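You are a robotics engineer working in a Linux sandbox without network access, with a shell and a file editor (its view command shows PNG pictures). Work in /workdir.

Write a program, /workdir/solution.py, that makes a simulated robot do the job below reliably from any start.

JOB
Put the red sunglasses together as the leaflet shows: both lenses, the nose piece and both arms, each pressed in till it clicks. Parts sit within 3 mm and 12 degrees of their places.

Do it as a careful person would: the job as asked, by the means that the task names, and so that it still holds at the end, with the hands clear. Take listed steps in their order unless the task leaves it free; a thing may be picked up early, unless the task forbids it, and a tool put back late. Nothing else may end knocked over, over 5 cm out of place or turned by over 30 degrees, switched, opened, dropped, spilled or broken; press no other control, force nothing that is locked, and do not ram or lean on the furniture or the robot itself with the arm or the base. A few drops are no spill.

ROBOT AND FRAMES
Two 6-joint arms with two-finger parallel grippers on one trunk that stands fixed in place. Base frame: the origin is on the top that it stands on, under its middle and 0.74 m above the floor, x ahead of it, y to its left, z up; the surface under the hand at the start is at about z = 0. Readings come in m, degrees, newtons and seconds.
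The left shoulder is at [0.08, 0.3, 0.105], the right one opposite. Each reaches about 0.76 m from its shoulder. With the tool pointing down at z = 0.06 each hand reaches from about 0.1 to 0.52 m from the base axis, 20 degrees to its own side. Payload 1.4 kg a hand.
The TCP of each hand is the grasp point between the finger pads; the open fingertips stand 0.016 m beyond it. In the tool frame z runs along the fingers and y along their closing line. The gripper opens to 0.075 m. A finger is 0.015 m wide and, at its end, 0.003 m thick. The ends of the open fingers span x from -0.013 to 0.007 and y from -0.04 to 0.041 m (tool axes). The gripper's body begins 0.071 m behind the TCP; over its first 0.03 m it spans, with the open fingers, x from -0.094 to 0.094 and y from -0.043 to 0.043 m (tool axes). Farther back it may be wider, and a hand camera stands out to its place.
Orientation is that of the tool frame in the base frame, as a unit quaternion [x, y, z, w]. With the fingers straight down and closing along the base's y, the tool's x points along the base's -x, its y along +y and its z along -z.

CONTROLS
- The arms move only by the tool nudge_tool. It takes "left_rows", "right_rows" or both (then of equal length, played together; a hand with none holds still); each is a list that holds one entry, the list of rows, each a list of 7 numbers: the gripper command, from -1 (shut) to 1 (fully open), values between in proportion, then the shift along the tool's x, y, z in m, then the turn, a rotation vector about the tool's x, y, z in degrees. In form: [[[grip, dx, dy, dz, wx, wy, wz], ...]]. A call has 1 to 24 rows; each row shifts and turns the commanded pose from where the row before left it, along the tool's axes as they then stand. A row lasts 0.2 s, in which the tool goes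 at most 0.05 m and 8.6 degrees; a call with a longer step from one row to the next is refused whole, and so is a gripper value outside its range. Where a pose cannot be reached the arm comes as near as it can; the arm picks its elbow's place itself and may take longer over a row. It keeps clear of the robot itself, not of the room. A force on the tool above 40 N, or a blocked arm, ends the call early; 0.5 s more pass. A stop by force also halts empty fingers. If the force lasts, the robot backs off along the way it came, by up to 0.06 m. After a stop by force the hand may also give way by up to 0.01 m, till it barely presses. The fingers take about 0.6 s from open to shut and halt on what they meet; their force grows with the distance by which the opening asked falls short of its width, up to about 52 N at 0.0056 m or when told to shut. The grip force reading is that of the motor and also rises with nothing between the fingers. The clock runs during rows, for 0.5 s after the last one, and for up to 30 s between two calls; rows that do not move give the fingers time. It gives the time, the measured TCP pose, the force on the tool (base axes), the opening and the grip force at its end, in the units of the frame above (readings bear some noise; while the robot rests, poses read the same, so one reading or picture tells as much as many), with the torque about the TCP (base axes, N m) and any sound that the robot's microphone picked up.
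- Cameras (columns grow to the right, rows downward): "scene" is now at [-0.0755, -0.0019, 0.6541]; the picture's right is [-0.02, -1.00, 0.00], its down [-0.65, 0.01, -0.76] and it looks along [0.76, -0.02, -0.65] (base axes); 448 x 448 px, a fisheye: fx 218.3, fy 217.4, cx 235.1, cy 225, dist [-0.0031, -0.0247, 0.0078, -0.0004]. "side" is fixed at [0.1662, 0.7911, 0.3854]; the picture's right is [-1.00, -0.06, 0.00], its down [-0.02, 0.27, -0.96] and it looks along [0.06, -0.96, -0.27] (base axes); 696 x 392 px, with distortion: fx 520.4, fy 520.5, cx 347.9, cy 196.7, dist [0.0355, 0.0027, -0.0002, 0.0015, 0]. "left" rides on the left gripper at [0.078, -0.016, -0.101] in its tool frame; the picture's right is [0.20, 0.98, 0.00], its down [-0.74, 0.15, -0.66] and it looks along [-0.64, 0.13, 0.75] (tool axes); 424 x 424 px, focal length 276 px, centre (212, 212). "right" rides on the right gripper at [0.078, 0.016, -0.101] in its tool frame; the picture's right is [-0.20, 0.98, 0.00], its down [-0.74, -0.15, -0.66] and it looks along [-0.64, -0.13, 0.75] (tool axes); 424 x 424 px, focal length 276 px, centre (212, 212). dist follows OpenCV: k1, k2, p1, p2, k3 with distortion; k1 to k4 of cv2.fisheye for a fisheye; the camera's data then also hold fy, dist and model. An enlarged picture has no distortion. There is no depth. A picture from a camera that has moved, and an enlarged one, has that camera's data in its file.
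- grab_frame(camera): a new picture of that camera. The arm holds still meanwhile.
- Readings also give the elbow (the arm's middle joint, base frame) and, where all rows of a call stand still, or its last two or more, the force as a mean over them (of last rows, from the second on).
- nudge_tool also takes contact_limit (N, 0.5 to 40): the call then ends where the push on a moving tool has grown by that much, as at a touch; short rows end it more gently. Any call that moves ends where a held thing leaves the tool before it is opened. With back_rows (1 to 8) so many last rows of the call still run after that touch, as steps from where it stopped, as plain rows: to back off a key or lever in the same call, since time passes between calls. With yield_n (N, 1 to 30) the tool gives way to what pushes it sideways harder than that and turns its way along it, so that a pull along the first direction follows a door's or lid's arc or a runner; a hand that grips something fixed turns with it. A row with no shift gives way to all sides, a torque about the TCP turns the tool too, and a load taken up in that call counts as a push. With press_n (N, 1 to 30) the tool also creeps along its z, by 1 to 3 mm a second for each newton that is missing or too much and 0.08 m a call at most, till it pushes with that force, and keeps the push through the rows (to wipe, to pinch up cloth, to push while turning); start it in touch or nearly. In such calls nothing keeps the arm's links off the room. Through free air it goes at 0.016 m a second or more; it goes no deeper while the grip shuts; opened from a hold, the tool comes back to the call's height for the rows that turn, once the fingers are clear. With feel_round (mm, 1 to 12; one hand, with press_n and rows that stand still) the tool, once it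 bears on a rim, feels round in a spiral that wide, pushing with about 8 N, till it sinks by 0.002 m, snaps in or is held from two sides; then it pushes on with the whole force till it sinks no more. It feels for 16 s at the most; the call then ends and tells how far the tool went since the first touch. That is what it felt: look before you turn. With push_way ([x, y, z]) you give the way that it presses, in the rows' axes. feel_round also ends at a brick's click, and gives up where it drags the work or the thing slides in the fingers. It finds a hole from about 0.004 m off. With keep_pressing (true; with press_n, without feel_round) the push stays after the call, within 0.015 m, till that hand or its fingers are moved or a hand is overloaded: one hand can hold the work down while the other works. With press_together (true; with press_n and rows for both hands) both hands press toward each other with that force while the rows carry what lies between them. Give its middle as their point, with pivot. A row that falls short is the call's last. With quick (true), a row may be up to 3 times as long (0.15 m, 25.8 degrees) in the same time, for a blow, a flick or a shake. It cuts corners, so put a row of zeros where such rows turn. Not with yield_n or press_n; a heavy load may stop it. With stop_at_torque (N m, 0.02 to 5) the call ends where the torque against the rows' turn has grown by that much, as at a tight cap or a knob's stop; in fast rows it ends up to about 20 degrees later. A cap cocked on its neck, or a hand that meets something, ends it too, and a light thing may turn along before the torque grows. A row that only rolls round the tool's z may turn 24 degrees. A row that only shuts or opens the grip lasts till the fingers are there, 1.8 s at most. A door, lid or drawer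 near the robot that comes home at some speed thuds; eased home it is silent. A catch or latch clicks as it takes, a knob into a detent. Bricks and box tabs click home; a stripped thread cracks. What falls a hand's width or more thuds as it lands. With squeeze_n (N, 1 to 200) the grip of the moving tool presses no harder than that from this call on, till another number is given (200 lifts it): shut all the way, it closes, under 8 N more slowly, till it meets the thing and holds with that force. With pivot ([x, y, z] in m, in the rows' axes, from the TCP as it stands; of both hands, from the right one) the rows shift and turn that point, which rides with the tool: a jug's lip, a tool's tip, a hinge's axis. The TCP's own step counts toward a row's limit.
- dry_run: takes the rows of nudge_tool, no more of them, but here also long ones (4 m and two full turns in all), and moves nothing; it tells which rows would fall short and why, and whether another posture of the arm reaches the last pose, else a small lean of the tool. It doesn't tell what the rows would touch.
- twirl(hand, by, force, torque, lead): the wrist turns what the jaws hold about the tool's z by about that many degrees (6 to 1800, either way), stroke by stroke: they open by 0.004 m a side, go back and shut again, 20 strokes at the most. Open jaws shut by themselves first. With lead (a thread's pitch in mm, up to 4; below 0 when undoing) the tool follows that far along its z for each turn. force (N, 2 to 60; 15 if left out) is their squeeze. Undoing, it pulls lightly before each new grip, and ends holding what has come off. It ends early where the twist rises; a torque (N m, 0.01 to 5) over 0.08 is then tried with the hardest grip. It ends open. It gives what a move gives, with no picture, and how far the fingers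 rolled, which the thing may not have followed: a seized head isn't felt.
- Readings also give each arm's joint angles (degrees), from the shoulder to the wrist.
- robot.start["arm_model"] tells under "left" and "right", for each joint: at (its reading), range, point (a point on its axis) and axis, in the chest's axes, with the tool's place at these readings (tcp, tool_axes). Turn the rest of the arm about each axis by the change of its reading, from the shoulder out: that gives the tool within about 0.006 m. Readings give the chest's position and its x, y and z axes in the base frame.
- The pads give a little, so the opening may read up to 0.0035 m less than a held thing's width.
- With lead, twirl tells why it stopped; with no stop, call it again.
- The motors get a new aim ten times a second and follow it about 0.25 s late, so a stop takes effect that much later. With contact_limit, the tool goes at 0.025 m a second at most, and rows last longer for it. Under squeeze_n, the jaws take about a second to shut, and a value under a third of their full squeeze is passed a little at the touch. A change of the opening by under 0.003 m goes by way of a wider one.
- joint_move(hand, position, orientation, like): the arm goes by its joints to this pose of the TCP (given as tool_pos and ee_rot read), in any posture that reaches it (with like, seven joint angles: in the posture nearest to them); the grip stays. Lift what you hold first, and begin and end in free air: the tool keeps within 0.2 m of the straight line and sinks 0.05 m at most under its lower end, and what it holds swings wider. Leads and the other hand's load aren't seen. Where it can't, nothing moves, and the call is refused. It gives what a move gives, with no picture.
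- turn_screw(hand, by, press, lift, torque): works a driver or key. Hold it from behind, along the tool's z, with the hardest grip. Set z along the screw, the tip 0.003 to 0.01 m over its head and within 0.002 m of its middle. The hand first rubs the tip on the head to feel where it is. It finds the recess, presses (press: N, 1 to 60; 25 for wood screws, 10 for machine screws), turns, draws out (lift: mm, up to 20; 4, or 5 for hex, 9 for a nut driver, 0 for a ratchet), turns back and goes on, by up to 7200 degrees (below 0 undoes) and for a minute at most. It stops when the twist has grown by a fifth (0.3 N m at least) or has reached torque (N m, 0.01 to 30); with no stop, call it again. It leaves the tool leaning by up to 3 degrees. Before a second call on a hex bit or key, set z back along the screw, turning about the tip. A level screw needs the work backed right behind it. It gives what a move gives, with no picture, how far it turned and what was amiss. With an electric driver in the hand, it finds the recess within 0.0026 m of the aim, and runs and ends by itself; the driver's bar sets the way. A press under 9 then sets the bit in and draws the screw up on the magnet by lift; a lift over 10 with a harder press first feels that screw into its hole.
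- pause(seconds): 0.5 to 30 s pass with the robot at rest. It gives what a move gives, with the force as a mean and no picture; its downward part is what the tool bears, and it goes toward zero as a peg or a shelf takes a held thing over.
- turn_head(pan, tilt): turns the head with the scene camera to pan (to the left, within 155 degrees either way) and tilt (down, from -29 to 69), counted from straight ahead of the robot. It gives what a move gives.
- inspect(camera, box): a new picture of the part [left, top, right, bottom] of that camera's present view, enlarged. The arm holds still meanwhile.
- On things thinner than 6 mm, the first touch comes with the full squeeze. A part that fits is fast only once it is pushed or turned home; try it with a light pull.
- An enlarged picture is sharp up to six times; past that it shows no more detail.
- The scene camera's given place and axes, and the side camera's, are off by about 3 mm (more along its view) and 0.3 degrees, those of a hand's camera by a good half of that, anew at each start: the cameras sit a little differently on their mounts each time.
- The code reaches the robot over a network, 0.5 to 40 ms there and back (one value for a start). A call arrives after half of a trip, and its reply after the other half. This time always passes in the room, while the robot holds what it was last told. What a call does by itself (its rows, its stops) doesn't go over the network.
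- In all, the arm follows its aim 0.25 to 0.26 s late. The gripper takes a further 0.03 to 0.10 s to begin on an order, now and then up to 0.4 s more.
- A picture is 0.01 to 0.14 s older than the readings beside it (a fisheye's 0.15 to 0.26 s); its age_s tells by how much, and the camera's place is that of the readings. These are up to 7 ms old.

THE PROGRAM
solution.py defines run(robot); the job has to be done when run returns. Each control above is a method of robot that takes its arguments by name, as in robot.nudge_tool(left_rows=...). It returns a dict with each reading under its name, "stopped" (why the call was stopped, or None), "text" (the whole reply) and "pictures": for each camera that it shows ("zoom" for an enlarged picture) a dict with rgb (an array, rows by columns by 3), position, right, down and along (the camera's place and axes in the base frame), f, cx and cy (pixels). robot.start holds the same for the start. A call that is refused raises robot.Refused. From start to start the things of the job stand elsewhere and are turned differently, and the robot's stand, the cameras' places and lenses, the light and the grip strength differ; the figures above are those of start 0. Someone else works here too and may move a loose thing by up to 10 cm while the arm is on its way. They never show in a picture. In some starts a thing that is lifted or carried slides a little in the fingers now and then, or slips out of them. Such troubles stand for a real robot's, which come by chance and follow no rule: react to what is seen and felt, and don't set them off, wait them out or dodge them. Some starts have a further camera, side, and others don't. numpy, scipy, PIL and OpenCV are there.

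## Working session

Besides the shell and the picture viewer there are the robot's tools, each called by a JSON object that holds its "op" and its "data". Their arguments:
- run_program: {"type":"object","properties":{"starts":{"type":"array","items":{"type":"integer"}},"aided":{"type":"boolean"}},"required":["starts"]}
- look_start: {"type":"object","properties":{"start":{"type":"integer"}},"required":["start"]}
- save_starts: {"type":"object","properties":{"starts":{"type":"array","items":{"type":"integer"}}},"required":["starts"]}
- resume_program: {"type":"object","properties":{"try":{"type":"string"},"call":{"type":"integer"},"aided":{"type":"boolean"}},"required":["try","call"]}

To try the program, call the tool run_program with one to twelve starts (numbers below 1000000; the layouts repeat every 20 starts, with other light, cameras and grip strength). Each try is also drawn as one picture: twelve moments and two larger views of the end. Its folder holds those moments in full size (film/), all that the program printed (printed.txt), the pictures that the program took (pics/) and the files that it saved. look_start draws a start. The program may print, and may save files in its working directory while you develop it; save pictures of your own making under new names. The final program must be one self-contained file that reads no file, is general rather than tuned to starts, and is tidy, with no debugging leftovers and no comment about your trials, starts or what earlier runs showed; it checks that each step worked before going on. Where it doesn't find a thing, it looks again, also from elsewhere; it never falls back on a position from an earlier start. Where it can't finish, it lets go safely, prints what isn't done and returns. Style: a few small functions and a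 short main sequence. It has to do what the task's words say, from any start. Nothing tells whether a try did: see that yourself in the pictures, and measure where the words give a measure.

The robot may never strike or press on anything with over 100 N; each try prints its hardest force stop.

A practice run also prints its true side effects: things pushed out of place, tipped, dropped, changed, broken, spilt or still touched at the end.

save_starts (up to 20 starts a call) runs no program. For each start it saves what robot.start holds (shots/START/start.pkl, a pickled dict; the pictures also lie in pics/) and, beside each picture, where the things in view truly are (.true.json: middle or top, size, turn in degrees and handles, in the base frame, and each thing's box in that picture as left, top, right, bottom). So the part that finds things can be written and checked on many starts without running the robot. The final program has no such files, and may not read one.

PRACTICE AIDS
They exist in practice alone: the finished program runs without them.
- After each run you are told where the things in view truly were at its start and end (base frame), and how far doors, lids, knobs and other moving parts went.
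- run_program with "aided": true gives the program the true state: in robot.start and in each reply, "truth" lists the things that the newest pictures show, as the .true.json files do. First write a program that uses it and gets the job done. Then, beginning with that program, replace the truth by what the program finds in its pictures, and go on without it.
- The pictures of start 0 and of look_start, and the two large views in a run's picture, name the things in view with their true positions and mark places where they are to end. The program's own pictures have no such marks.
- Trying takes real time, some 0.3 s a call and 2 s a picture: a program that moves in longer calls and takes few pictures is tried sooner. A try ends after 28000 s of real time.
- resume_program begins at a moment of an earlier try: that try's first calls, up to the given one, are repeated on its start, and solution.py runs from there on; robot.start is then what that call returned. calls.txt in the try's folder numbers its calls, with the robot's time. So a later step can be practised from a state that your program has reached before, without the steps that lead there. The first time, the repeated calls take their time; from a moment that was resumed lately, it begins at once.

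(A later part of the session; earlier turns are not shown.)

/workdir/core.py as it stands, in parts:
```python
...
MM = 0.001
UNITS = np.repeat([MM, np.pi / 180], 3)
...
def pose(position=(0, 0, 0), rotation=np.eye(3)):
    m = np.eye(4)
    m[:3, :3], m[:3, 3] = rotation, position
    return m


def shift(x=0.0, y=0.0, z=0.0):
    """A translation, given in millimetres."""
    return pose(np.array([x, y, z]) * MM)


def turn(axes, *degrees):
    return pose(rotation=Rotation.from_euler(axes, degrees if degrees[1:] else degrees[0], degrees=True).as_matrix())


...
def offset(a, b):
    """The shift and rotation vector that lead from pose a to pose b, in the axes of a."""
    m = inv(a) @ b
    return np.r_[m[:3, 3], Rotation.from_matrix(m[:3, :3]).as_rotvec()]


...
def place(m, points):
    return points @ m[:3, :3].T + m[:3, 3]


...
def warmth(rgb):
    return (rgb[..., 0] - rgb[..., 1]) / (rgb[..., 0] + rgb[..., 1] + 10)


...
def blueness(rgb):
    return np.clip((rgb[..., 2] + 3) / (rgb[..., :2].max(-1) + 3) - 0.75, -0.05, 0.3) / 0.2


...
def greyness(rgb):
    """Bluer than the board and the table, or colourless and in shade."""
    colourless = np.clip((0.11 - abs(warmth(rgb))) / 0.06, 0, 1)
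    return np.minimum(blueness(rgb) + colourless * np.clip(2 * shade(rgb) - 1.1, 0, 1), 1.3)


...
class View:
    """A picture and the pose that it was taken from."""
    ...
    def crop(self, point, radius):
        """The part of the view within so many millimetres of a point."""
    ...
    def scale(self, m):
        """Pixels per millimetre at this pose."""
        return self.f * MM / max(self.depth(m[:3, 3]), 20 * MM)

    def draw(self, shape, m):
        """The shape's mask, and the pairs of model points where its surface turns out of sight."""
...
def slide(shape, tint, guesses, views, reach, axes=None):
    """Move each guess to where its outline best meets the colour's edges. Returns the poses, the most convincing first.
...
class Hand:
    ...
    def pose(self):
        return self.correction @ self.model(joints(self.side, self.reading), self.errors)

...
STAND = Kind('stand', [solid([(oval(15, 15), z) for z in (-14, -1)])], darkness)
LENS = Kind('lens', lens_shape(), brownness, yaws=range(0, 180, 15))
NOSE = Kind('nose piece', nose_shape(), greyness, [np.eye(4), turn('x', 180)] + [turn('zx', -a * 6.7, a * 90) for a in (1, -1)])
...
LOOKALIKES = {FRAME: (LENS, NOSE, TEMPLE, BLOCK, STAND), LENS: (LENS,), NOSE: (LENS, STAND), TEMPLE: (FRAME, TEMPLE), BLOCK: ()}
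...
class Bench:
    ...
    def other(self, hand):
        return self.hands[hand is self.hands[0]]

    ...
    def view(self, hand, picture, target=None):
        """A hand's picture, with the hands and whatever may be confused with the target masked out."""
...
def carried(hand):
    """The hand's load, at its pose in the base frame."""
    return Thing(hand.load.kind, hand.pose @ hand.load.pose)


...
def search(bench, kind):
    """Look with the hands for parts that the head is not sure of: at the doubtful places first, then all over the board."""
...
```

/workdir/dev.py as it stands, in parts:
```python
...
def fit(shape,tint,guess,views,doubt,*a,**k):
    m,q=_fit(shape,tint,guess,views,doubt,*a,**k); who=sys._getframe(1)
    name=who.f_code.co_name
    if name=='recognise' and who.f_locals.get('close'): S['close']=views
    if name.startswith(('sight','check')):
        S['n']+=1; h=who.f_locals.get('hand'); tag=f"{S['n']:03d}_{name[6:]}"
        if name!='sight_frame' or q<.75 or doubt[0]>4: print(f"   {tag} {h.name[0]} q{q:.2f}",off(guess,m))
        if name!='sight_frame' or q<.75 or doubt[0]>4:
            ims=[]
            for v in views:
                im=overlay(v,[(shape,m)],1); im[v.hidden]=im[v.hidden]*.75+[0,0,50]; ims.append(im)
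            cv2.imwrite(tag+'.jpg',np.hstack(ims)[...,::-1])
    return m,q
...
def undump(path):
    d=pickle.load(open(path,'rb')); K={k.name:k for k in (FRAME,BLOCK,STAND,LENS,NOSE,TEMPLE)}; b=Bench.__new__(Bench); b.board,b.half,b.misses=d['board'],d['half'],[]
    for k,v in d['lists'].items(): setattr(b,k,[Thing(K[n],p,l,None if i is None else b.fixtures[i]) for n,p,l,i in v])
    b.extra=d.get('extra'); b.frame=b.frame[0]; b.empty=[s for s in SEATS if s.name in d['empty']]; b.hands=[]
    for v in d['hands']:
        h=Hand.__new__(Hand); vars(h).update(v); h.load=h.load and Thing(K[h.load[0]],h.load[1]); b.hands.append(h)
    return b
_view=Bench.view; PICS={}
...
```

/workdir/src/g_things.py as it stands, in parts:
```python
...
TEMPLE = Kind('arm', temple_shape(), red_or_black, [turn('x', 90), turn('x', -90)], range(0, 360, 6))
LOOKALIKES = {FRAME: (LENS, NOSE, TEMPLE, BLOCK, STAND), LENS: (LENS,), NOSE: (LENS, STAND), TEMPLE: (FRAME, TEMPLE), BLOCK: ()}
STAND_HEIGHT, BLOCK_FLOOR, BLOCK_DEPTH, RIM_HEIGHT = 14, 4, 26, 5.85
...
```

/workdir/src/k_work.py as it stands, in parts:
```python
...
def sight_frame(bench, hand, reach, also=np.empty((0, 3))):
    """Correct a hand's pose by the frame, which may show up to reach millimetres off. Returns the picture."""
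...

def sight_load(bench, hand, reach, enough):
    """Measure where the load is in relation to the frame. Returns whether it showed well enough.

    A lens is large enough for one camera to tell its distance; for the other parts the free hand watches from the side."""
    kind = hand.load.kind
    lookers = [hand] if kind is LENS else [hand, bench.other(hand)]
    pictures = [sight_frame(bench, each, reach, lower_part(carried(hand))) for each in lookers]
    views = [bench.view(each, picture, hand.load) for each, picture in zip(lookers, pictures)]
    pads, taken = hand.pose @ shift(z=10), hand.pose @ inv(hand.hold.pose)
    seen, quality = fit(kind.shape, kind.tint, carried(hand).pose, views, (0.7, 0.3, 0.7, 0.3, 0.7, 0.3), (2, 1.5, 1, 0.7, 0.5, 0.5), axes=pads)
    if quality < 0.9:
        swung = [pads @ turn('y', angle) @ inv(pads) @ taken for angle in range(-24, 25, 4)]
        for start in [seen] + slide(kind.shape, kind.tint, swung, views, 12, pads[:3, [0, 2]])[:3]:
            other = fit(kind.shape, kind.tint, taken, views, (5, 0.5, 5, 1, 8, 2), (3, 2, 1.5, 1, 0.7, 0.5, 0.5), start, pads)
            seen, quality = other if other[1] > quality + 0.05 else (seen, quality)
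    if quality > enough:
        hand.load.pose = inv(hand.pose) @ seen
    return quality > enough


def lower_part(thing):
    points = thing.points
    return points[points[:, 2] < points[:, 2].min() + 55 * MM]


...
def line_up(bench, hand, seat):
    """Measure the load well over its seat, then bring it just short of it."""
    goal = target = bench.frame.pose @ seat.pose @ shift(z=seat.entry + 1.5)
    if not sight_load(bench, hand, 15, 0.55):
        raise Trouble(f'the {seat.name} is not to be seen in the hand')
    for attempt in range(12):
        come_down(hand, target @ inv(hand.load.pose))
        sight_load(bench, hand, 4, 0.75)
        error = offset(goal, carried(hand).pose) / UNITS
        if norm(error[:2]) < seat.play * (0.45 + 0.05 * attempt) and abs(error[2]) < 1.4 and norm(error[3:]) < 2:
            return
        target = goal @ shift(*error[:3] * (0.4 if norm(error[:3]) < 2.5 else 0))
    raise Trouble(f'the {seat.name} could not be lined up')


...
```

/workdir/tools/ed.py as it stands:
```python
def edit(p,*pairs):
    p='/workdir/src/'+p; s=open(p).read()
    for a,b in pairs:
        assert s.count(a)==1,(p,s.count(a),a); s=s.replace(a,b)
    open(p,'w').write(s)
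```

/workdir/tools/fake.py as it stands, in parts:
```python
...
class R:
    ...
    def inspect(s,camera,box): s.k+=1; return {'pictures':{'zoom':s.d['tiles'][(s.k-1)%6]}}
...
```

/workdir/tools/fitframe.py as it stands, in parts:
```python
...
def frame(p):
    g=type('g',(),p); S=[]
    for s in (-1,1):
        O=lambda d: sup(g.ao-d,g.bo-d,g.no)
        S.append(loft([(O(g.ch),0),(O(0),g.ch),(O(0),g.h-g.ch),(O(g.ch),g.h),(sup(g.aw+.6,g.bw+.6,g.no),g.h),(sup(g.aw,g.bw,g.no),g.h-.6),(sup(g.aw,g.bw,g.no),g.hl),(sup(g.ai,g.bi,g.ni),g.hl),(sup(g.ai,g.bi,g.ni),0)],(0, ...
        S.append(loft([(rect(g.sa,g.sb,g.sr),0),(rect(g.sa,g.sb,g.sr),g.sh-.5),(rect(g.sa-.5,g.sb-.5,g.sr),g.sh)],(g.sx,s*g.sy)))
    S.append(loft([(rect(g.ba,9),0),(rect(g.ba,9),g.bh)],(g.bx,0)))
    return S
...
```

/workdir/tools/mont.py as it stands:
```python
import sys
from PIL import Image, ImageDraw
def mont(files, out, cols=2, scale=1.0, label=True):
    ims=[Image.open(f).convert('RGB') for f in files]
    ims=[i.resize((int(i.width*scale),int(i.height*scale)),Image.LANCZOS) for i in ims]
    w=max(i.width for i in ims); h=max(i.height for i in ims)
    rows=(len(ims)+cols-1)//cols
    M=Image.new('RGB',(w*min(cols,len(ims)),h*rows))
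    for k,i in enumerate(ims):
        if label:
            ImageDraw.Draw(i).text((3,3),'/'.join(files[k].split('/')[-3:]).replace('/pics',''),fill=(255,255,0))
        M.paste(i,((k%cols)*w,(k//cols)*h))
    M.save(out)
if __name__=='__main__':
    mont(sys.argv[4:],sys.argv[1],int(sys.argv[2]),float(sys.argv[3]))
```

View /tmp/m.png

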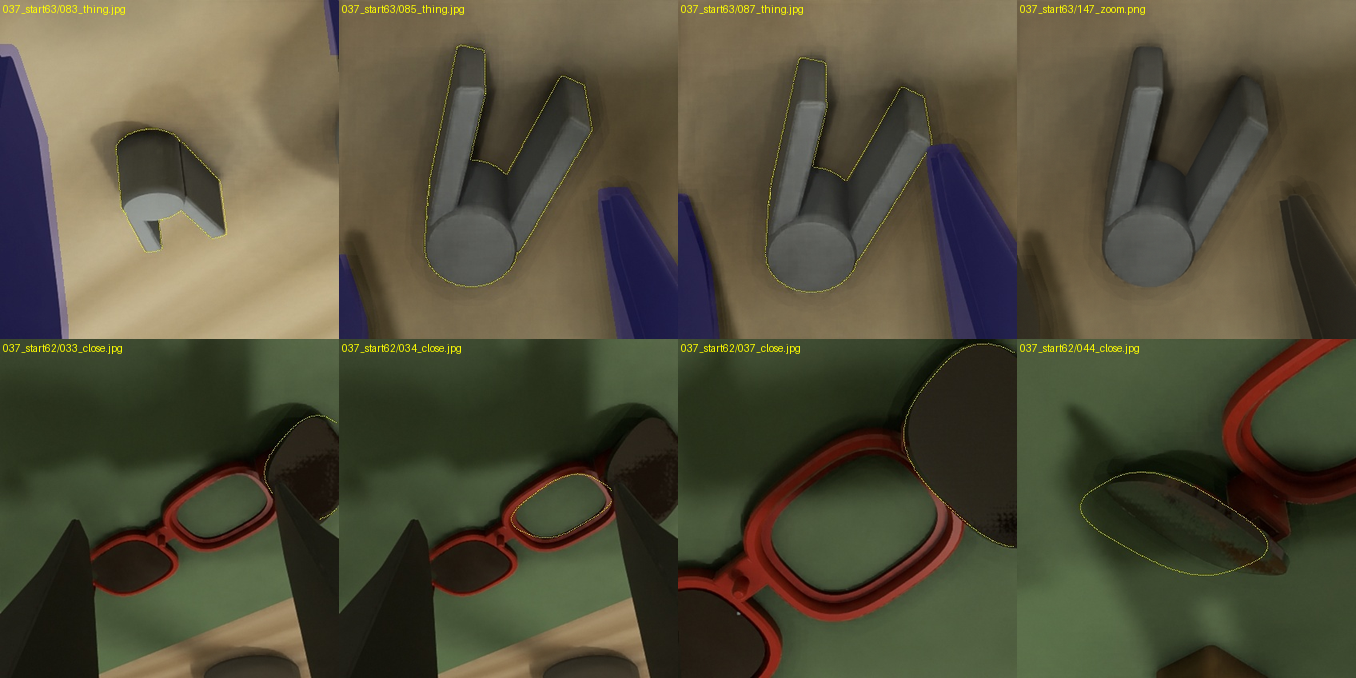

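```bash
cd /workdir && grep -A8 "take failed" runs/034_start63/log.txt | cut -c1-250 | grep -v _frame; grep -B9 "take failed" runs/034_start63/log.txt | cut -c1-150 | head -3; cp solution.py /tmp/sol_drop.py; cat > solution.py <<'EOF'
import numpy as np, cv2
def run(robot):
    def shot(n):
        p=robot.inspect(camera='right',box=[110,130,330,350])['pictures']['zoom']; cv2.imwrite(f'z{n}.png',p['rgb'][...,::-1])
    shot(0)
    for i,w in enumerate((26,22,18,14,0)):
        r=robot.nudge_tool(right_rows=[[[w/37.5-1,0,0,0,0,0,0]]*2],squeeze_n=30); print(w,r['right_width'],r['right_gripper_force'],r['right_ft_force']); shot(i+1)
EOF
```

```text
   take failed: width 0.1 want 13.2
Setback: the nose piece was not caught.
[134 t158] back_off 
[147] survey frame [270.  70.   8.] -0; arm [351. -70.  12.] -0; arm [351. 210.  12.] 1; nose piece [44. 59.  0.] 34 hints []
[147 t170] fit_part  nose piece
[147 t170] plan left grip 6 skew 0 at [43.6 59.1  0. ] [ 0.   0.  33.6] stop [372.8  95.8   8. ] [ 0.  0. 60.]
[147 t170] hover 
[153 t191] go_and_watch left [150.3 146.6  55.1] [180.   25.1  29.6]
   082_thing l q0.52 [-0.21  0.77  0.14] [0.3 0.4 1.8]
[110 t134] fit_part  nose piece
[110 t134] plan right grip 0 skew 30 at [67.4 50.5  0. ] [ -0.1   0.  -37.4] stop False
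[110 t134] hover 
```

{"op": "resume_program", "data": {"try": "037_start63", "call": 137}}

```text
start 63: the program ran to its end; ended at 166 s after 11 calls; force stops 0; side effects: none; picture: runs/038_start63/film.png
truly, at the start (base frame, m): dark lens middle [0.244, 0.22, 0.024], turned -90.0 degrees; sunglasses arm middle [0.347, 0.212, 0.08], turned -90.0 degrees; dark lens middle [0.244, -0.08, 0.024], turned -90.0 degrees; sunglasses arm middle [0.347, -0.068, 0.08], turned -90.0 degrees; nose piece middle [0.064, 0.056, 0.007], turned -128.0 degrees; green work board middle [0.334, 0.07, 0.019], turned -90.0 degrees; sunglasses frame middle [0.274, 0.07, 0.016], turned -90.0 degrees; leaflet middle [0.635, 0.065, 0.133], turned -89.0 degrees
truly, at the end (base frame, m): dark lens middle [0.274, 0.104, 0.012], turned -90.0 degrees; sunglasses arm middle [0.347, 0.212, 0.08], turned -90.0 degrees; dark lens middle [0.274, 0.035, 0.012], turned -91.0 degrees; sunglasses arm middle [0.347, -0.068, 0.08], turned -90.0 degrees; nose piece middle [0.049, 0.049, 0.007], turned -62.0 degrees; sunglasses frame middle [0.274, 0.069, 0.016], turned -90.0 degrees; green work board middle [0.334, 0.07, 0.019], turned -90.0 degrees; leaflet middle [0.635, 0.065, 0.133], turned -89.0 degrees
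26 0.0259 0.0 [0.4, 3.4, 0.1]
22 0.0225 0.1 [0.0, -0.6, -1.5]
18 0.0184 0.0 [-0.4, -3.2, -1.0]
14 0.0143 0.0 [-0.9, -2.2, -0.4]
0 0.0001 41.0 [-0.3, 0.2, 0.5]
```

```bash
cd /workdir/runs/038_start63 && python3 ../../tools/mont.py /tmp/m.png 6 0.55 z0.png z1.png z2.png z3.png z4.png z5.png
```

```text
(no output)
```

View /tmp/m.png

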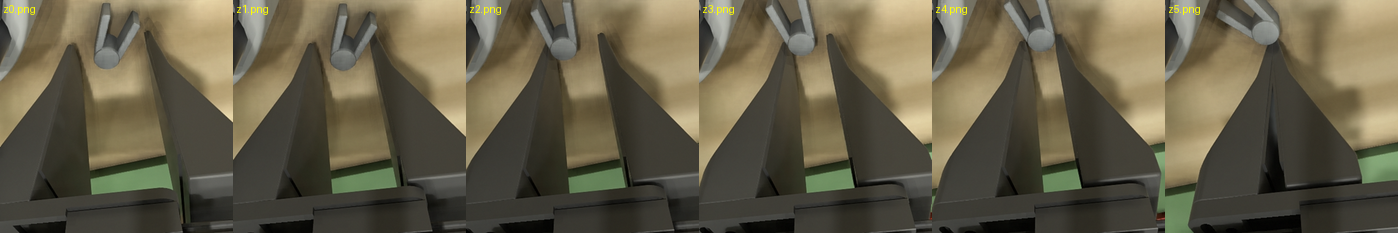

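```bash
cd /workdir && cat > tools/takes.py <<'EOF'
import re,sys,glob,collections
C=collections.defaultdict(list)
for f in sorted(glob.glob('/workdir/runs/*/log.txt')):
    r=f.split('/')[-2]
    if int(r[:3])<int(sys.argv[1]): continue
    part=key=None
    for l in open(f):
        if 'fit_part' in l: part=l.split()[-1]
        m=re.search(r'plan \w+ grip (\d+) skew (-?\d+)',l)
        if m: key=(part,int(m[1]),int(m[2]))
        if '] take w' in l: C[key].append('')
        if 'not caught' in l: C[key].append(r)
for k in sorted(C): print(k,len(C[k]),[x for x in C[k] if x])
EOF
python3 tools/takes.py 25 | grep -v "lens"
```

```text
('arm', 0, 0) 41 []
('arm', 1, 0) 29 []
('piece', 0, -30) 6 []
('piece', 0, 0) 40 []
('piece', 0, 15) 7 []
('piece', 0, 30) 2 ['034_start63', '037_start63']
('piece', 1, 0) 4 []
('piece', 2, 15) 1 []
('piece', 3, 0) 1 []
('piece', 4, -30) 1 ['030_start71']
('piece', 5, 0) 2 ['037_start73']
('piece', 6, 0) 1 []
('piece', 7, 0) 1 []
('piece', 8, 0) 1 []
('piece', 10, -30) 1 []
('piece', 20, 0) 1 []
('piece', 21, 0) 1 []
('piece', 26, 0) 1 []
('piece', 27, 0) 1 []
('piece', 30, 0) 1 []
('piece', 33, 0) 1 []
```

```bash
cd /workdir && for s in 65 73 68; do echo == $s; awk '/DROPPED/{f=1} f' runs/037_start$s/log.txt | grep -v "_frame" | cut -c1-200 | head -19; done; grep -B3 "hand was stopped" runs/037_start68/log.txt | cut -c1-250; grep -h "no route" runs/037_start{61,75}/log.txt
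```

```text
== 65
DROPPED nose piece [20.91  6.36 37.77] [-12.6   6.8   9.9]
Setback: practice drop.
[142 t169] back_off 
[153] survey frame [277.  19.   8.] 0; arm [355. 159.  12.] 1; arm [ 357. -119.   12.] -0 hints [('nose piece', array([306.,   9.,  15.])), ('nose piece', array([184., 345.,  15.])), ('nose piece', ar
[153 t177] fit_part  nose piece
[157 t186] go_and_watch left [293.6  80.2  52.3] [-179.9   24.8   90. ]
   071_close nose piece q0.90 [307.9  21.2  14.3] [90.6 28.9 37.4]
[159 t186] look_closely nose piece [307.9  21.2  14.3] [90.6 28.9 37.4]
Setback: no way to take the nose piece.
[159 t186] back_off 
[170] survey frame [277.  19.   8.] 0; arm [355. 159.  12.] 1; arm [ 357. -119.   12.] -0 hints [('nose piece', array([306.,   9.,  15.])), ('nose piece', array([184., 345.,  15.]))]
[170 t198] fit_part  nose piece
[174 t208] go_and_watch left [294.7  79.9  52.7] [179.9  24.8  89.9]
   074_close nose piece q0.90 [308.3  17.5  10.9] [-6.4 33.2 32.3]
[176 t208] look_closely nose piece [308.3  17.5  10.9] [-6.4 33.2 32.3]
[176 t208] plan left grip 0 skew 0 at [308.3  17.5  10.9] [-6.4 33.2 32.3] stop False
[176 t208] hover 
   075_thing l q0.24 [-4.03 -1.57 -4.86] [ 3.   0.6 -5.2]
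   078_close nose piece q0.91 [307.6  20.9  17.7] [90.2 30.5 37.5]
== 73
DROPPED nose piece [-6.3  39.14 40.71] [-9.4  6.9 -0.4]
Setback: practice drop.
[143 t173] back_off 
[155] survey frame [270. -33.   8.] -0; arm [ 349. -174.   12.] -0; arm [350. 107.  12.] 0 hints [('nose piece', array([  60., -374.,    7.]))]
[155 t182] fit_part  nose piece
[157 t190] go_and_watch right [413.4 -92.4  62.2] [179.9  10.2 -75. ]
[158 t190] look_closely 
[159 t192] go_and_watch right [312.7 -71.2  59.5] [-180.    10.   -29.7]
   085_close nose piece q0.70 [268.2  11.    8.8] [ 2.7 -2.3 -7. ]
   086_close nose piece q0.70 [269.5   5.8  15.1] [  7.7 -18.4 -19.5]
[161 t192] look_closely 
[167 t210] go_and_watch left [208.6 -17.7  71.1] [ 179.8   10.1 -164.4]
   089_close nose piece q0.82 [280.9   8.9   8. ] [-0.4  0.1 -0.2]
[169 t210] look_closely nose piece [276.    6.8  12.5] [-0.4  0.1 -0.2]
[169 t210] plan right grip 1 skew 0 at [276.    6.8  12.5] [-0.4  0.1 -0.2] stop False
[169 t210] hover 
   090_thing r q0.00 [0. 0. 0.] [-0.  0. -0.]
[178 t228] look_closely 
Setback: the nose piece is not where it was.
== 68
DROPPED nose piece [-29.52  54.3   37.02] [-5.  -2.2  6.6]
Setback: practice drop.
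[136 t174] back_off 
[148] survey frame [230. -30.   8.] -0; arm [ 311. -171.   12.] 0; arm [310. 112.  12.] 1 hints [('nose piece', array([202.,  26.,  15.]))]
[148 t184] fit_part  nose piece
[150 t197] go_and_watch left [217.4  83.9  68.7] [179.9   9.1  59.7]
   077_close nose piece q0.98 [207.8  23.7  12.9] [ -6.7 -12.6   5.6]
[152 t197] look_closely nose piece [207.8  23.7  12.9] [ -6.7 -12.6   5.6]
[152 t197] plan right grip 0 skew 0 at [207.8  23.7  12.9] [ -6.7 -12.6   5.6] stop False
[152 t197] hover 
   078_thing r q0.06 [11.29  1.54  7.24] [ 0.5 -0.2  1.6]
[163 t220] look_closely 
Setback: the nose piece is not where it was.
[163 t220] back_off 
[175] survey frame [229. -29.   8.] -0; arm [ 311. -171.   12.] 0; arm [310. 112.  12.] 1; nose piece [186.  72.   8.] -17 hints []
[175 t229] fit_part  nose piece
[175 t229] plan left grip 0 skew 0 at [185.5  72.    8. ] [  0.    0.  -17.4] stop False
[175 t229] hover 
   081_thing l q0.93 [-1.37 -0.97 -1.21] [-0.2  0.1 -0.6]
[197 t256] take w 13.4 held [ 1.14 -0.56  0.07] [-0.2 -0.2  0.1]
   085_frame l q0.97 [ 0.36  1.26 -0.76] [-0.3  1.1  0.5]
[202] !! nudge_tool None ["right hand out of reach, approached as far as the arm can: row 2 (row 2: the arm would meet the robot's body; short by 0.004 m and 1.0 degrees)"] [-2.5, 2.7, -0.3] [-0.8, 0.7, 2.0]
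Setback: the right hand was stopped.
   no route right [373.   -0.7  52. ] [-179.6   -0.3  -28.1] -> [334.5 -23.   69.1] [ 171.6  -12.2 -167.5] gap 35 35 height 24 reach True False [ 47.  35.  76.  73.   1. 104.]
   no route left [344.2   0.6  50.7] [ 179.8   -1.4 -124. ] -> [345.5  -5.3  68.9] [174.1  -3.3 178.9] gap 24 35 height 22 reach True False [-42.  30.  84.  65.  -4.  98.]
```

```bash
cd /workdir && cat > /tmp/t.py <<'EOF'
import sys,glob; sys.path.insert(0,'/workdir')
from dev import *
rows=[]
for d in sorted(glob.glob('runs/037_start*')):
    fs=sorted(glob.glob(d+'/load_nose*.pkl'))
    if len(fs)<2: continue
    b=undump(fs[1]); h=[x for x in b.hands if x.name==b.extra['hand']][0]; c=carried(h); col=[]
    for e in (h,b.other(h)):
        v=View(b.extra['pics'][e.name],e.camera,e.gain).crop(c.middle,28)
        f=lambda a:cv2.resize(np.clip(a,0,255).astype(np.uint8) if a.ndim==3 else np.repeat(np.clip(a,0,255).astype(np.uint8)[...,None],3,2),(200,200))
        col+=[f(v.rgb*1.5),f(blueness(v.rgb)*150+40),f(greyness(v.rgb)*150+40),f(warmth(v.rgb)*700+128)]
    rows.append(np.hstack(col))
cv2.imwrite('/tmp/m.png',np.vstack(rows[:6])[...,::-1])
EOF
python3 /tmp/t.py
```

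```text
(no output)
```

View /tmp/m.png

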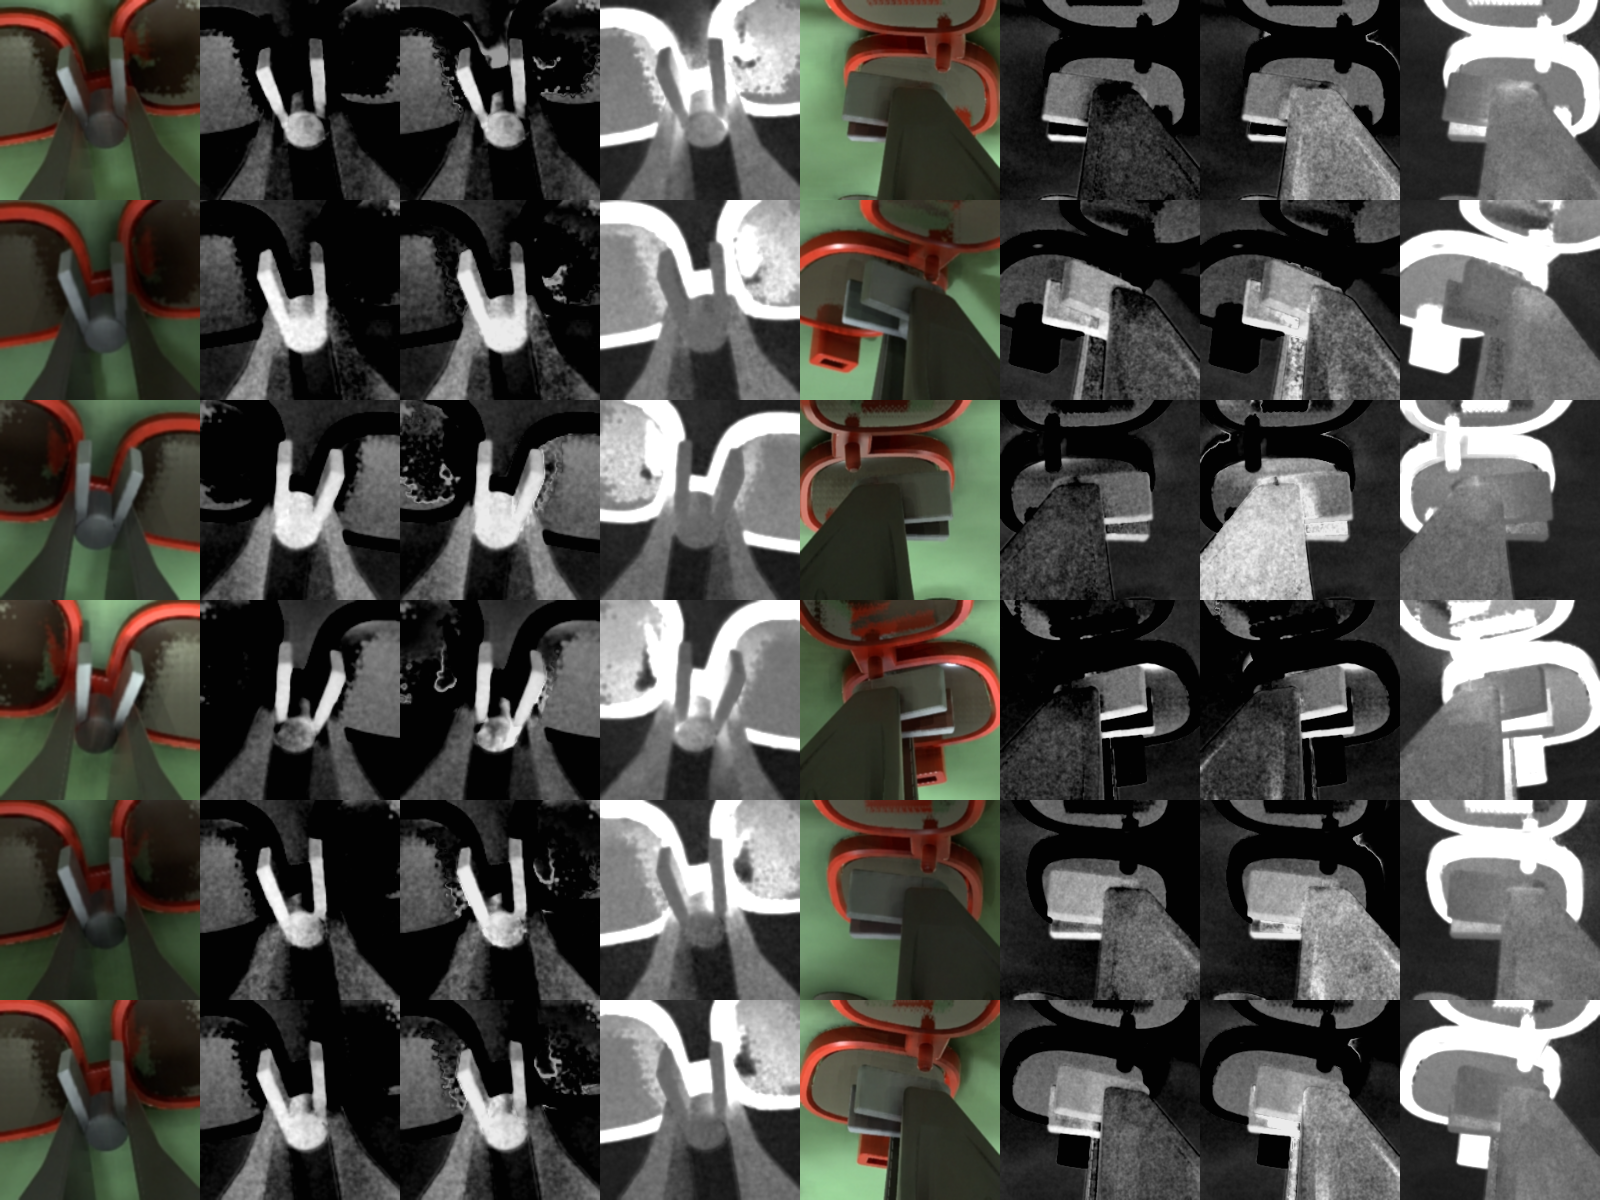

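```bash
cd /workdir && cat > /tmp/t.py <<'EOF'
import sys,glob; sys.path.insert(0,'/workdir')
import dev
from dev import *
fit=dev._fit
res={k:[] for k in 'ABC'}
for d in sorted(glob.glob('runs/037_start*')):
    fs=sorted(glob.glob(d+'/load_nose*.pkl'))
    if len(fs)<2: continue
    for var in 'ABC':
      E=[]
      for f in fs[:6]:
        b=undump(f); h=[x for x in b.hands if x.name==b.extra['hand']][0]
        core.LOOKALIKES[NOSE]=(LENS,STAND) if var=='A' else (STAND,)
        views=[dev._view(b,e,b.extra['pics'][e.name],h.load) for e in (h,b.other(h))]
        if var=='C':
            for v in views:
                for t in b.seated:
                    k=np.ones((2*int(1.0*v.scale(t.pose))+1,)*2); m=v.draw(t.shape,t.pose)[0]; v.hidden|=cv2.morphologyEx(m,cv2.MORPH_GRADIENT,k)>0
        pads,taken=h.pose@shift(z=10),h.pose@inv(b.extra['hold'])
        m,q=fit(NOSE.shape,NOSE.tint,taken,views,(5,.5,5,1,8,2),(3,2,1.5,1,.7,.5,.5),taken,pads)
        o=offset(taken,m)/UNITS; E.append([o[0],o[2],o[4],q])
      E=np.array(E); print(d[-2:],var,' | '.join(f"{a:4.1f} {b_:4.1f} {c:4.1f} q{q:.2f}" for a,b_,c,q in E)); res[var].append(E[:,:3].std(0))
for k in res: print(k,np.mean(res[k],0))
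EOF
python3 /tmp/t.py
```

```text
61 A  0.2  1.8 -0.1 q0.76 |  0.4  1.3  3.0 q0.66 |  0.0  1.0  3.6 q0.61 |  0.0  1.2  3.0 q0.61 |  0.0  1.4  3.1 q0.62 |  0.1  1.3  3.1 q0.59
61 B  0.2  1.8 -0.1 q0.76 |  0.2  1.2  3.4 q0.71 |  0.2  0.9  3.7 q0.63 |  0.1  0.9  3.8 q0.63 |  0.1  1.8  1.2 q0.65 |  0.1  1.4  2.3 q0.62
61 C  0.2  1.8 -0.1 q0.76 |  0.2  1.2  3.3 q0.66 |  1.2 -1.3  5.5 q0.47 |  1.1 -1.2  5.6 q0.50 |  0.1  1.6  1.6 q0.68 |  0.1  1.4  2.3 q0.62
62 A  1.0  0.7  3.6 q0.64 |  0.9  0.1 -2.5 q0.86 |  1.5 -0.9 -1.4 q0.64 |  0.8 -0.2 -0.8 q0.69
62 B  1.0  0.7  3.6 q0.64 |  0.1  1.0 -0.1 q0.72 |  0.2  0.8  1.4 q0.76 |  0.2  0.8  1.3 q0.79
62 C  1.0  0.7  3.6 q0.64 |  0.1  0.9 -0.1 q0.69 |  0.3  0.8  0.9 q0.72 |  0.4  0.1  0.3 q0.64
64 A -0.4  0.8  7.0 q0.60 | -1.0  1.8  3.7 q0.79 |  0.5 -0.2  0.3 q0.56
64 B -0.4  0.8  7.0 q0.60 | -1.0  1.6  4.0 q0.76 | -0.9  1.3  2.6 q0.60
64 C -0.4  0.8  7.0 q0.60 | -1.1  1.6  4.5 q0.73 | -0.1  0.4  0.5 q0.47
68 A  1.4  1.4 -1.0 q0.66 |  1.6 -0.6  0.0 q0.80 |  2.3 -1.3 -0.7 q0.50
68 B  1.4  1.4 -1.0 q0.66 |  0.7 -0.3  4.3 q0.48 |  1.3 -1.0  4.0 q0.46
68 C  1.4  1.4 -1.0 q0.66 |  0.6  0.0  3.0 q0.49 |  2.3 -1.1  4.2 q0.42
69 A -0.9  1.0  0.2 q0.82 | -1.6  1.1  0.5 q0.61 | -2.3  0.2  3.5 q0.53 | -2.2 -0.0  3.6 q0.64 | -2.3  0.1  3.4 q0.66 | -0.8 -1.3  0.4 q0.44
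69 B -0.9  1.0  0.2 q0.82 | -1.6  0.7  1.4 q0.66 | -2.7 -1.0  7.0 q0.52 | -2.0  0.2  2.9 q0.66 | -2.3 -0.7  6.3 q0.63 | -2.3 -0.4  5.2 q0.63
69 C -0.9  1.0  0.2 q0.82 | -1.6  0.7  1.3 q0.65 | -1.6 -1.0  3.5 q0.53 | -1.4 -1.4  3.7 q0.57 | -1.6 -0.8  2.7 q0.62 | -2.2 -0.4  4.9 q0.66
72 A  0.6  0.7  1.0 q0.75 |  1.1  0.2  2.5 q0.82 |  2.1 -0.8 -2.2 q0.66 |  1.5 -0.2 -0.6 q0.87 |  1.5  0.1 -2.3 q0.76 |  1.6 -0.4 -1.1 q0.64
72 B  0.6  0.7  1.0 q0.75 |  1.4  0.2  1.9 q0.78 |  1.1  0.3  1.1 q0.65 |  1.1  0.1  1.2 q0.75 |  1.3  0.2  1.0 q0.75 |  1.7  0.1 -2.8 q0.52
72 C  0.6  0.7  1.0 q0.75 |  1.4  0.2  1.8 q0.80 |  1.5  0.1 -1.3 q0.60 |  1.3  0.2  0.1 q0.71 |  1.8 -0.7 -1.4 q0.53 |  1.9 -1.2 -1.3 q0.52
75 A -0.7 -0.3  0.1 q0.75 | -1.0 -0.1  0.7 q0.70 | -1.0 -0.3  1.6 q0.67 | -0.7  1.0 -1.4 q0.67
75 B -0.7 -0.3  0.1 q0.75 |  0.0 -0.7  1.8 q0.57 |  0.1 -0.5  1.5 q0.61 | -0.3 -2.1  4.2 q0.54
75 C -0.7 -0.3  0.1 q0.75 | -0.6 -0.6  1.4 q0.53 |  0.1 -0.6  1.6 q0.59 |  0.1 -1.9  2.8 q0.58
A [0.37 0.66 1.58]
B [0.31 0.49 1.79]
C [0.44 0.75 1.73]
```

```bash
cd /workdir && cp -r src src_037 && cat > /tmp/e.py <<'EOF'
import sys; sys.path.insert(0,'tools')
from ed import edit
s=open('src/k_work.py').read(); a=s.index('def sight_load'); b=s.index('def lower_part')
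edit('k_work.py',(s[a:b],'''def sight_load(bench, hand, reach):
    """Measure where the load is in relation to the frame. Returns whether it showed well enough.

    A lens is large enough for one camera to tell its distance; for the other parts the free hand watches from the side."""
    kind = hand.load.kind
    lookers = [hand] if kind is LENS else [hand, bench.other(hand)]
    pictures = [sight_frame(bench, each, reach, lower_part(carried(hand))) for each in lookers]
    views = [bench.view(each, picture, hand.load) for each, picture in zip(lookers, pictures)]
    seen, quality = find_in_jaws(kind, carried(hand).pose, views, hand.pose @ shift(z=10))
    if quality > 0.5:
        hand.load.pose = inv(hand.pose) @ seen
    return quality > 0.5


def find_in_jaws(kind, guess, views, pads):
    """Refine a held part's pose: by a little, unless the views show that it has slid or swung between the pads."""
    def nearby(start):
        return fit(kind.shape, kind.tint, guess, views, (0.7, 0.3, 0.7, 0.3, 0.7, 0.3), (2, 1.5, 1, 0.7, 0.5, 0.5), start, pads)

    seen, quality = nearby(guess)
    if quality > 0.9:
        return seen, quality
    swung = [pads @ turn('y', angle) @ inv(pads) @ guess for angle in range(-24, 25, 4)]
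    starts = [seen] + slide(kind.shape, kind.tint, swung, views, 12, pads[:3, [0, 2]])[:3]
    other, better = max((fit(kind.shape, kind.tint, guess, views, (5, 0.5, 5, 1, 8, 2), (3, 2, 1.5, 1, 0.7, 0.5, 0.5), start, pads)
                         for start in starts), key=lambda result: result[1])
    if better < quality + 0.08:
        return seen, quality
    return (other, better) if norm(place(other, kind.points) - place(guess, kind.points), axis=1).max() > 3.5 * MM else nearby(other)


'''),("sight_load(bench, hand, 15, 0.55)","sight_load(bench, hand, 15)"),
("        sight_load(bench, hand, 4, 0.75)\n        error","        sight_load(bench, hand, 4)\n        error"),
("            sight_load(bench, hand, 4, 0.75)\n","            sight_load(bench, hand, 4)\n"))
edit('g_things.py',("NOSE: (LENS, STAND)","NOSE: (STAND,)"))
edit('../dev.py',("if name.startswith(('sight','check')):","if name=='nearby': name='sight_load'; who=sys._getframe(3)\n    if name.startswith(('sight','check')):"))
EOF
python3 /tmp/e.py && sh tools/build.sh && cat > /tmp/t.py <<'EOF'
import sys,glob; sys.path.insert(0,'/workdir')
import dev
from dev import *
core.fit=dev._fit
rng=np.random.default_rng(0)
for kind,pat in ((NOSE,'nose'),(LENS,'lens')):
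 for d in sorted(glob.glob('runs/037_start*')):
    fs=sorted(glob.glob(d+f'/load_{pat}*.pkl'))
    if len(fs)<2: continue
    for slid in (0,1):
      E=[]; load=None
      for f in fs[:(6 if kind is NOSE else 3)-3*slid*(kind is NOSE)]:
        b=undump(f); h=[x for x in b.hands if x.name==b.extra['hand']][0]
        views=[dev._view(b,e,b.extra['pics'][e.name],h.load) for e in ((h,b.other(h)) if kind is NOSE else (h,))]
        pads,taken=h.pose@shift(z=10),h.pose@inv(b.extra['hold'])
        if load is None:
            load=b.extra['before']; P=shift(z=10)
            if slid: load=P@shift(rng.uniform(-4,4),0,rng.uniform(-4,4))@turn('y',rng.uniform(-12,12))@inv(P)@load
            o=offset(taken,h.pose@load)/UNITS; E.append([o[0],o[2],o[4],0])
        m,q=find_in_jaws(kind,h.pose@load,views,pads)
        if q>.5: load=inv(h.pose)@m
        o=offset(taken,h.pose@load)/UNITS; E.append([o[0],o[2],o[4],q])
      print(pat,d[-2:],' | '.join(f"{a:4.1f} {b_:4.1f} {c:4.1f} q{q:.2f}" for a,b_,c,q in E))
EOF
python3 /tmp/t.py
```

```text
nose 61  1.5  0.4 -0.2 q0.00 |  1.2  0.6 -0.1 q0.62 |  1.0  1.8  0.4 q0.63 |  0.8  1.8  0.5 q0.62 |  0.6  1.6  0.7 q0.64 |  0.2  1.8  0.8 q0.62 |  0.2  1.8  0.9 q0.63
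nose 61  2.2  2.7 -11.2 q0.00 |  0.3  2.2 -1.5 q0.76 |  0.9  2.4 -1.3 q0.54 |  1.0  2.3 -1.2 q0.57
nose 62  0.1 -0.6  0.1 q0.00 |  0.1 -0.6  0.1 q0.37 |  0.2  0.4  0.3 q0.59 |  0.3  0.9  0.5 q0.77 |  0.3  0.9  0.6 q0.78
nose 62  2.1 -3.0 10.0 q0.00 |  2.1 -3.0 10.0 q0.41 | -0.2  0.5  3.6 q0.72 | -0.0  0.3  3.4 q0.77
nose 64  0.2 -0.2  0.1 q0.00 | -0.2  1.1  6.1 q0.65 | -1.2  1.1  6.0 q0.66 | -1.1  0.6  5.7 q0.55
nose 64 -0.8 -2.0  1.1 q0.00 | -0.6  0.5  8.0 q0.62 | -1.2  0.6  7.8 q0.51 | -1.2  0.6  7.8 q0.46
nose 68  1.1  0.1 -0.2 q0.00 |  1.1  1.1 -0.0 q0.62 |  1.1  1.1 -0.0 q0.45 |  1.1  1.1 -0.0 q0.38
nose 68 -0.3 -2.0 -12.1 q0.00 |  3.3  1.8 -2.3 q0.68 |  3.3  1.8 -2.3 q0.37 |  3.3  1.8 -2.3 q0.38
nose 69 -0.6  0.3  0.1 q0.00 | -0.8  1.0  0.3 q0.82 | -1.3  0.9  0.3 q0.65 | -1.4  0.9  0.4 q0.62 | -1.6  0.7  0.5 q0.63 | -1.6  0.8  0.7 q0.66 | -1.7  0.8  0.7 q0.51
nose 69 -4.4  4.1  5.6 q0.00 | -0.9  1.0  0.5 q0.83 | -1.4  0.9  0.6 q0.63 | -1.6  0.8  0.6 q0.61
nose 72  0.6 -0.2 -0.0 q0.00 |  0.8  0.6  0.2 q0.55 |  1.5  0.3  0.6 q0.72 |  1.2  0.3  0.8 q0.62 |  1.2  0.1  0.9 q0.75 |  1.4  0.2  1.0 q0.73 |  1.4  0.2  1.1 q0.70
nose 72  3.0 -3.1  1.0 q0.00 |  2.9  0.4  1.6 q0.77 |  1.6  0.0  1.8 q0.75 |  1.3  0.1  1.8 q0.63
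nose 75  0.5 -1.1 -0.1 q0.00 |  1.4 -0.5 -0.1 q0.64 |  1.0 -0.6  0.2 q0.51 |  0.5 -0.5  0.6 q0.63 |  0.6 -0.6  0.7 q0.59
nose 75  4.3 -0.2 -11.4 q0.00 |  1.5 -0.5  0.2 q0.75 |  1.0 -0.5  0.3 q0.53 |  0.5 -0.6  0.7 q0.60
lens 61 -0.3 -0.7  0.0 q0.00 | -0.1 -0.7 -0.0 q0.87 |  0.1 -0.7 -0.0 q0.64 |  0.2 -0.8  0.0 q0.74
lens 61 -0.3 -2.1  0.0 q0.00 | -0.1 -0.5 -0.1 q0.89 | -0.0 -0.6 -0.1 q0.71 |  0.1 -0.7 -0.1 q0.74
lens 62  0.1 -0.7  0.1 q0.00 |  0.1 -0.5  0.1 q0.84 |  0.3 -0.4  0.1 q0.71 | -0.0  0.4 -0.8 q0.52
lens 62  0.1  0.4  0.1 q0.00 |  0.1 -0.5 -0.1 q0.83 |  0.2 -0.4 -0.1 q0.69 |  0.1  0.2 -0.9 q0.55
lens 63 -0.9  1.0 -0.0 q0.00 | -0.5  0.9 -0.0 q0.60 | -0.1  1.2  0.0 q0.79 |  0.2  1.2  0.1 q0.83
lens 63 -0.9 -0.6 -0.0 q0.00 | -0.3  1.8  0.2 q0.86 | -0.2  1.9  0.2 q0.81 | -0.1  1.8  0.3 q0.83
lens 64  1.1 -0.2 -0.3 q0.00 |  0.6  0.0 -0.3 q0.63 |  0.4 -0.0 -0.2 q0.60 |  0.3 -0.2 -0.2 q0.55
lens 64  1.1  0.9 -0.3 q0.00 |  0.4 -1.9  0.3 q0.82 |  0.4 -1.6  0.3 q0.74 |  0.4 -1.5  0.3 q0.65
lens 65  0.6  0.0 -0.0 q0.00 |  0.3  0.1 -0.0 q0.75 |  0.2  0.1 -0.0 q0.71 |  0.1 -0.3 -0.0 q0.72
lens 65  0.6 -0.1 -0.0 q0.00 |  0.4 -0.3  0.0 q0.52 |  0.4 -0.3  0.0 q0.42 |  0.4 -2.3 -0.2 q0.79
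lens 68  0.3  0.1 -0.2 q0.00 |  0.2  0.4 -0.2 q0.84 |  0.2  0.8 -0.2 q0.89 |  0.1  0.8 -0.2 q0.82
lens 68  0.3 -2.8 -0.2 q0.00 |  0.3 -0.0 -0.4 q0.87 |  0.2  0.3 -0.4 q0.90 |  0.1  0.4 -0.4 q0.82
lens 69 -0.2  0.3  0.1 q0.00 | -0.0  0.8  0.1 q0.85 |  0.1  1.0  0.1 q0.75 |  0.2  1.0  0.1 q0.72
lens 69 -0.2 -0.2  0.1 q0.00 |  0.1 -1.1  0.1 q0.76 |  0.4 -1.0  0.1 q0.81 |  0.6 -0.8  0.1 q0.74
lens 72  0.4  0.4 -0.2 q0.00 |  0.3  0.4 -0.2 q0.82 |  0.3  0.4 -0.1 q0.83 |  0.3  0.3 -0.1 q0.84
lens 72  0.4  1.7 -0.2 q0.00 |  0.4  1.7 -0.2 q0.48 |  0.3  0.7 -0.2 q0.69 |  0.4  0.2 -0.1 q0.86
lens 73  0.2  0.3 -0.1 q0.00 |  0.1  0.4 -0.0 q0.83 |  0.2  0.4 -0.0 q0.72 |  0.2  0.2  0.0 q0.73
lens 73  0.2  2.5 -0.1 q0.00 | -0.1  1.0  0.4 q0.85 | -0.1  1.0  0.4 q0.63 | -0.0  0.9  0.4 q0.70
lens 75 -0.0  0.0 -0.2 q0.00 |  0.3  0.7 -0.3 q0.76 |  0.3  1.0 -0.3 q0.67 | -0.2  0.7  2.0 q0.67
lens 75 -0.0 -2.6 -0.2 q0.00 |  0.5  0.3 -0.7 q0.87 |  0.4  0.3 -0.7 q0.70 | -0.4  0.0 -3.5 q0.56
```

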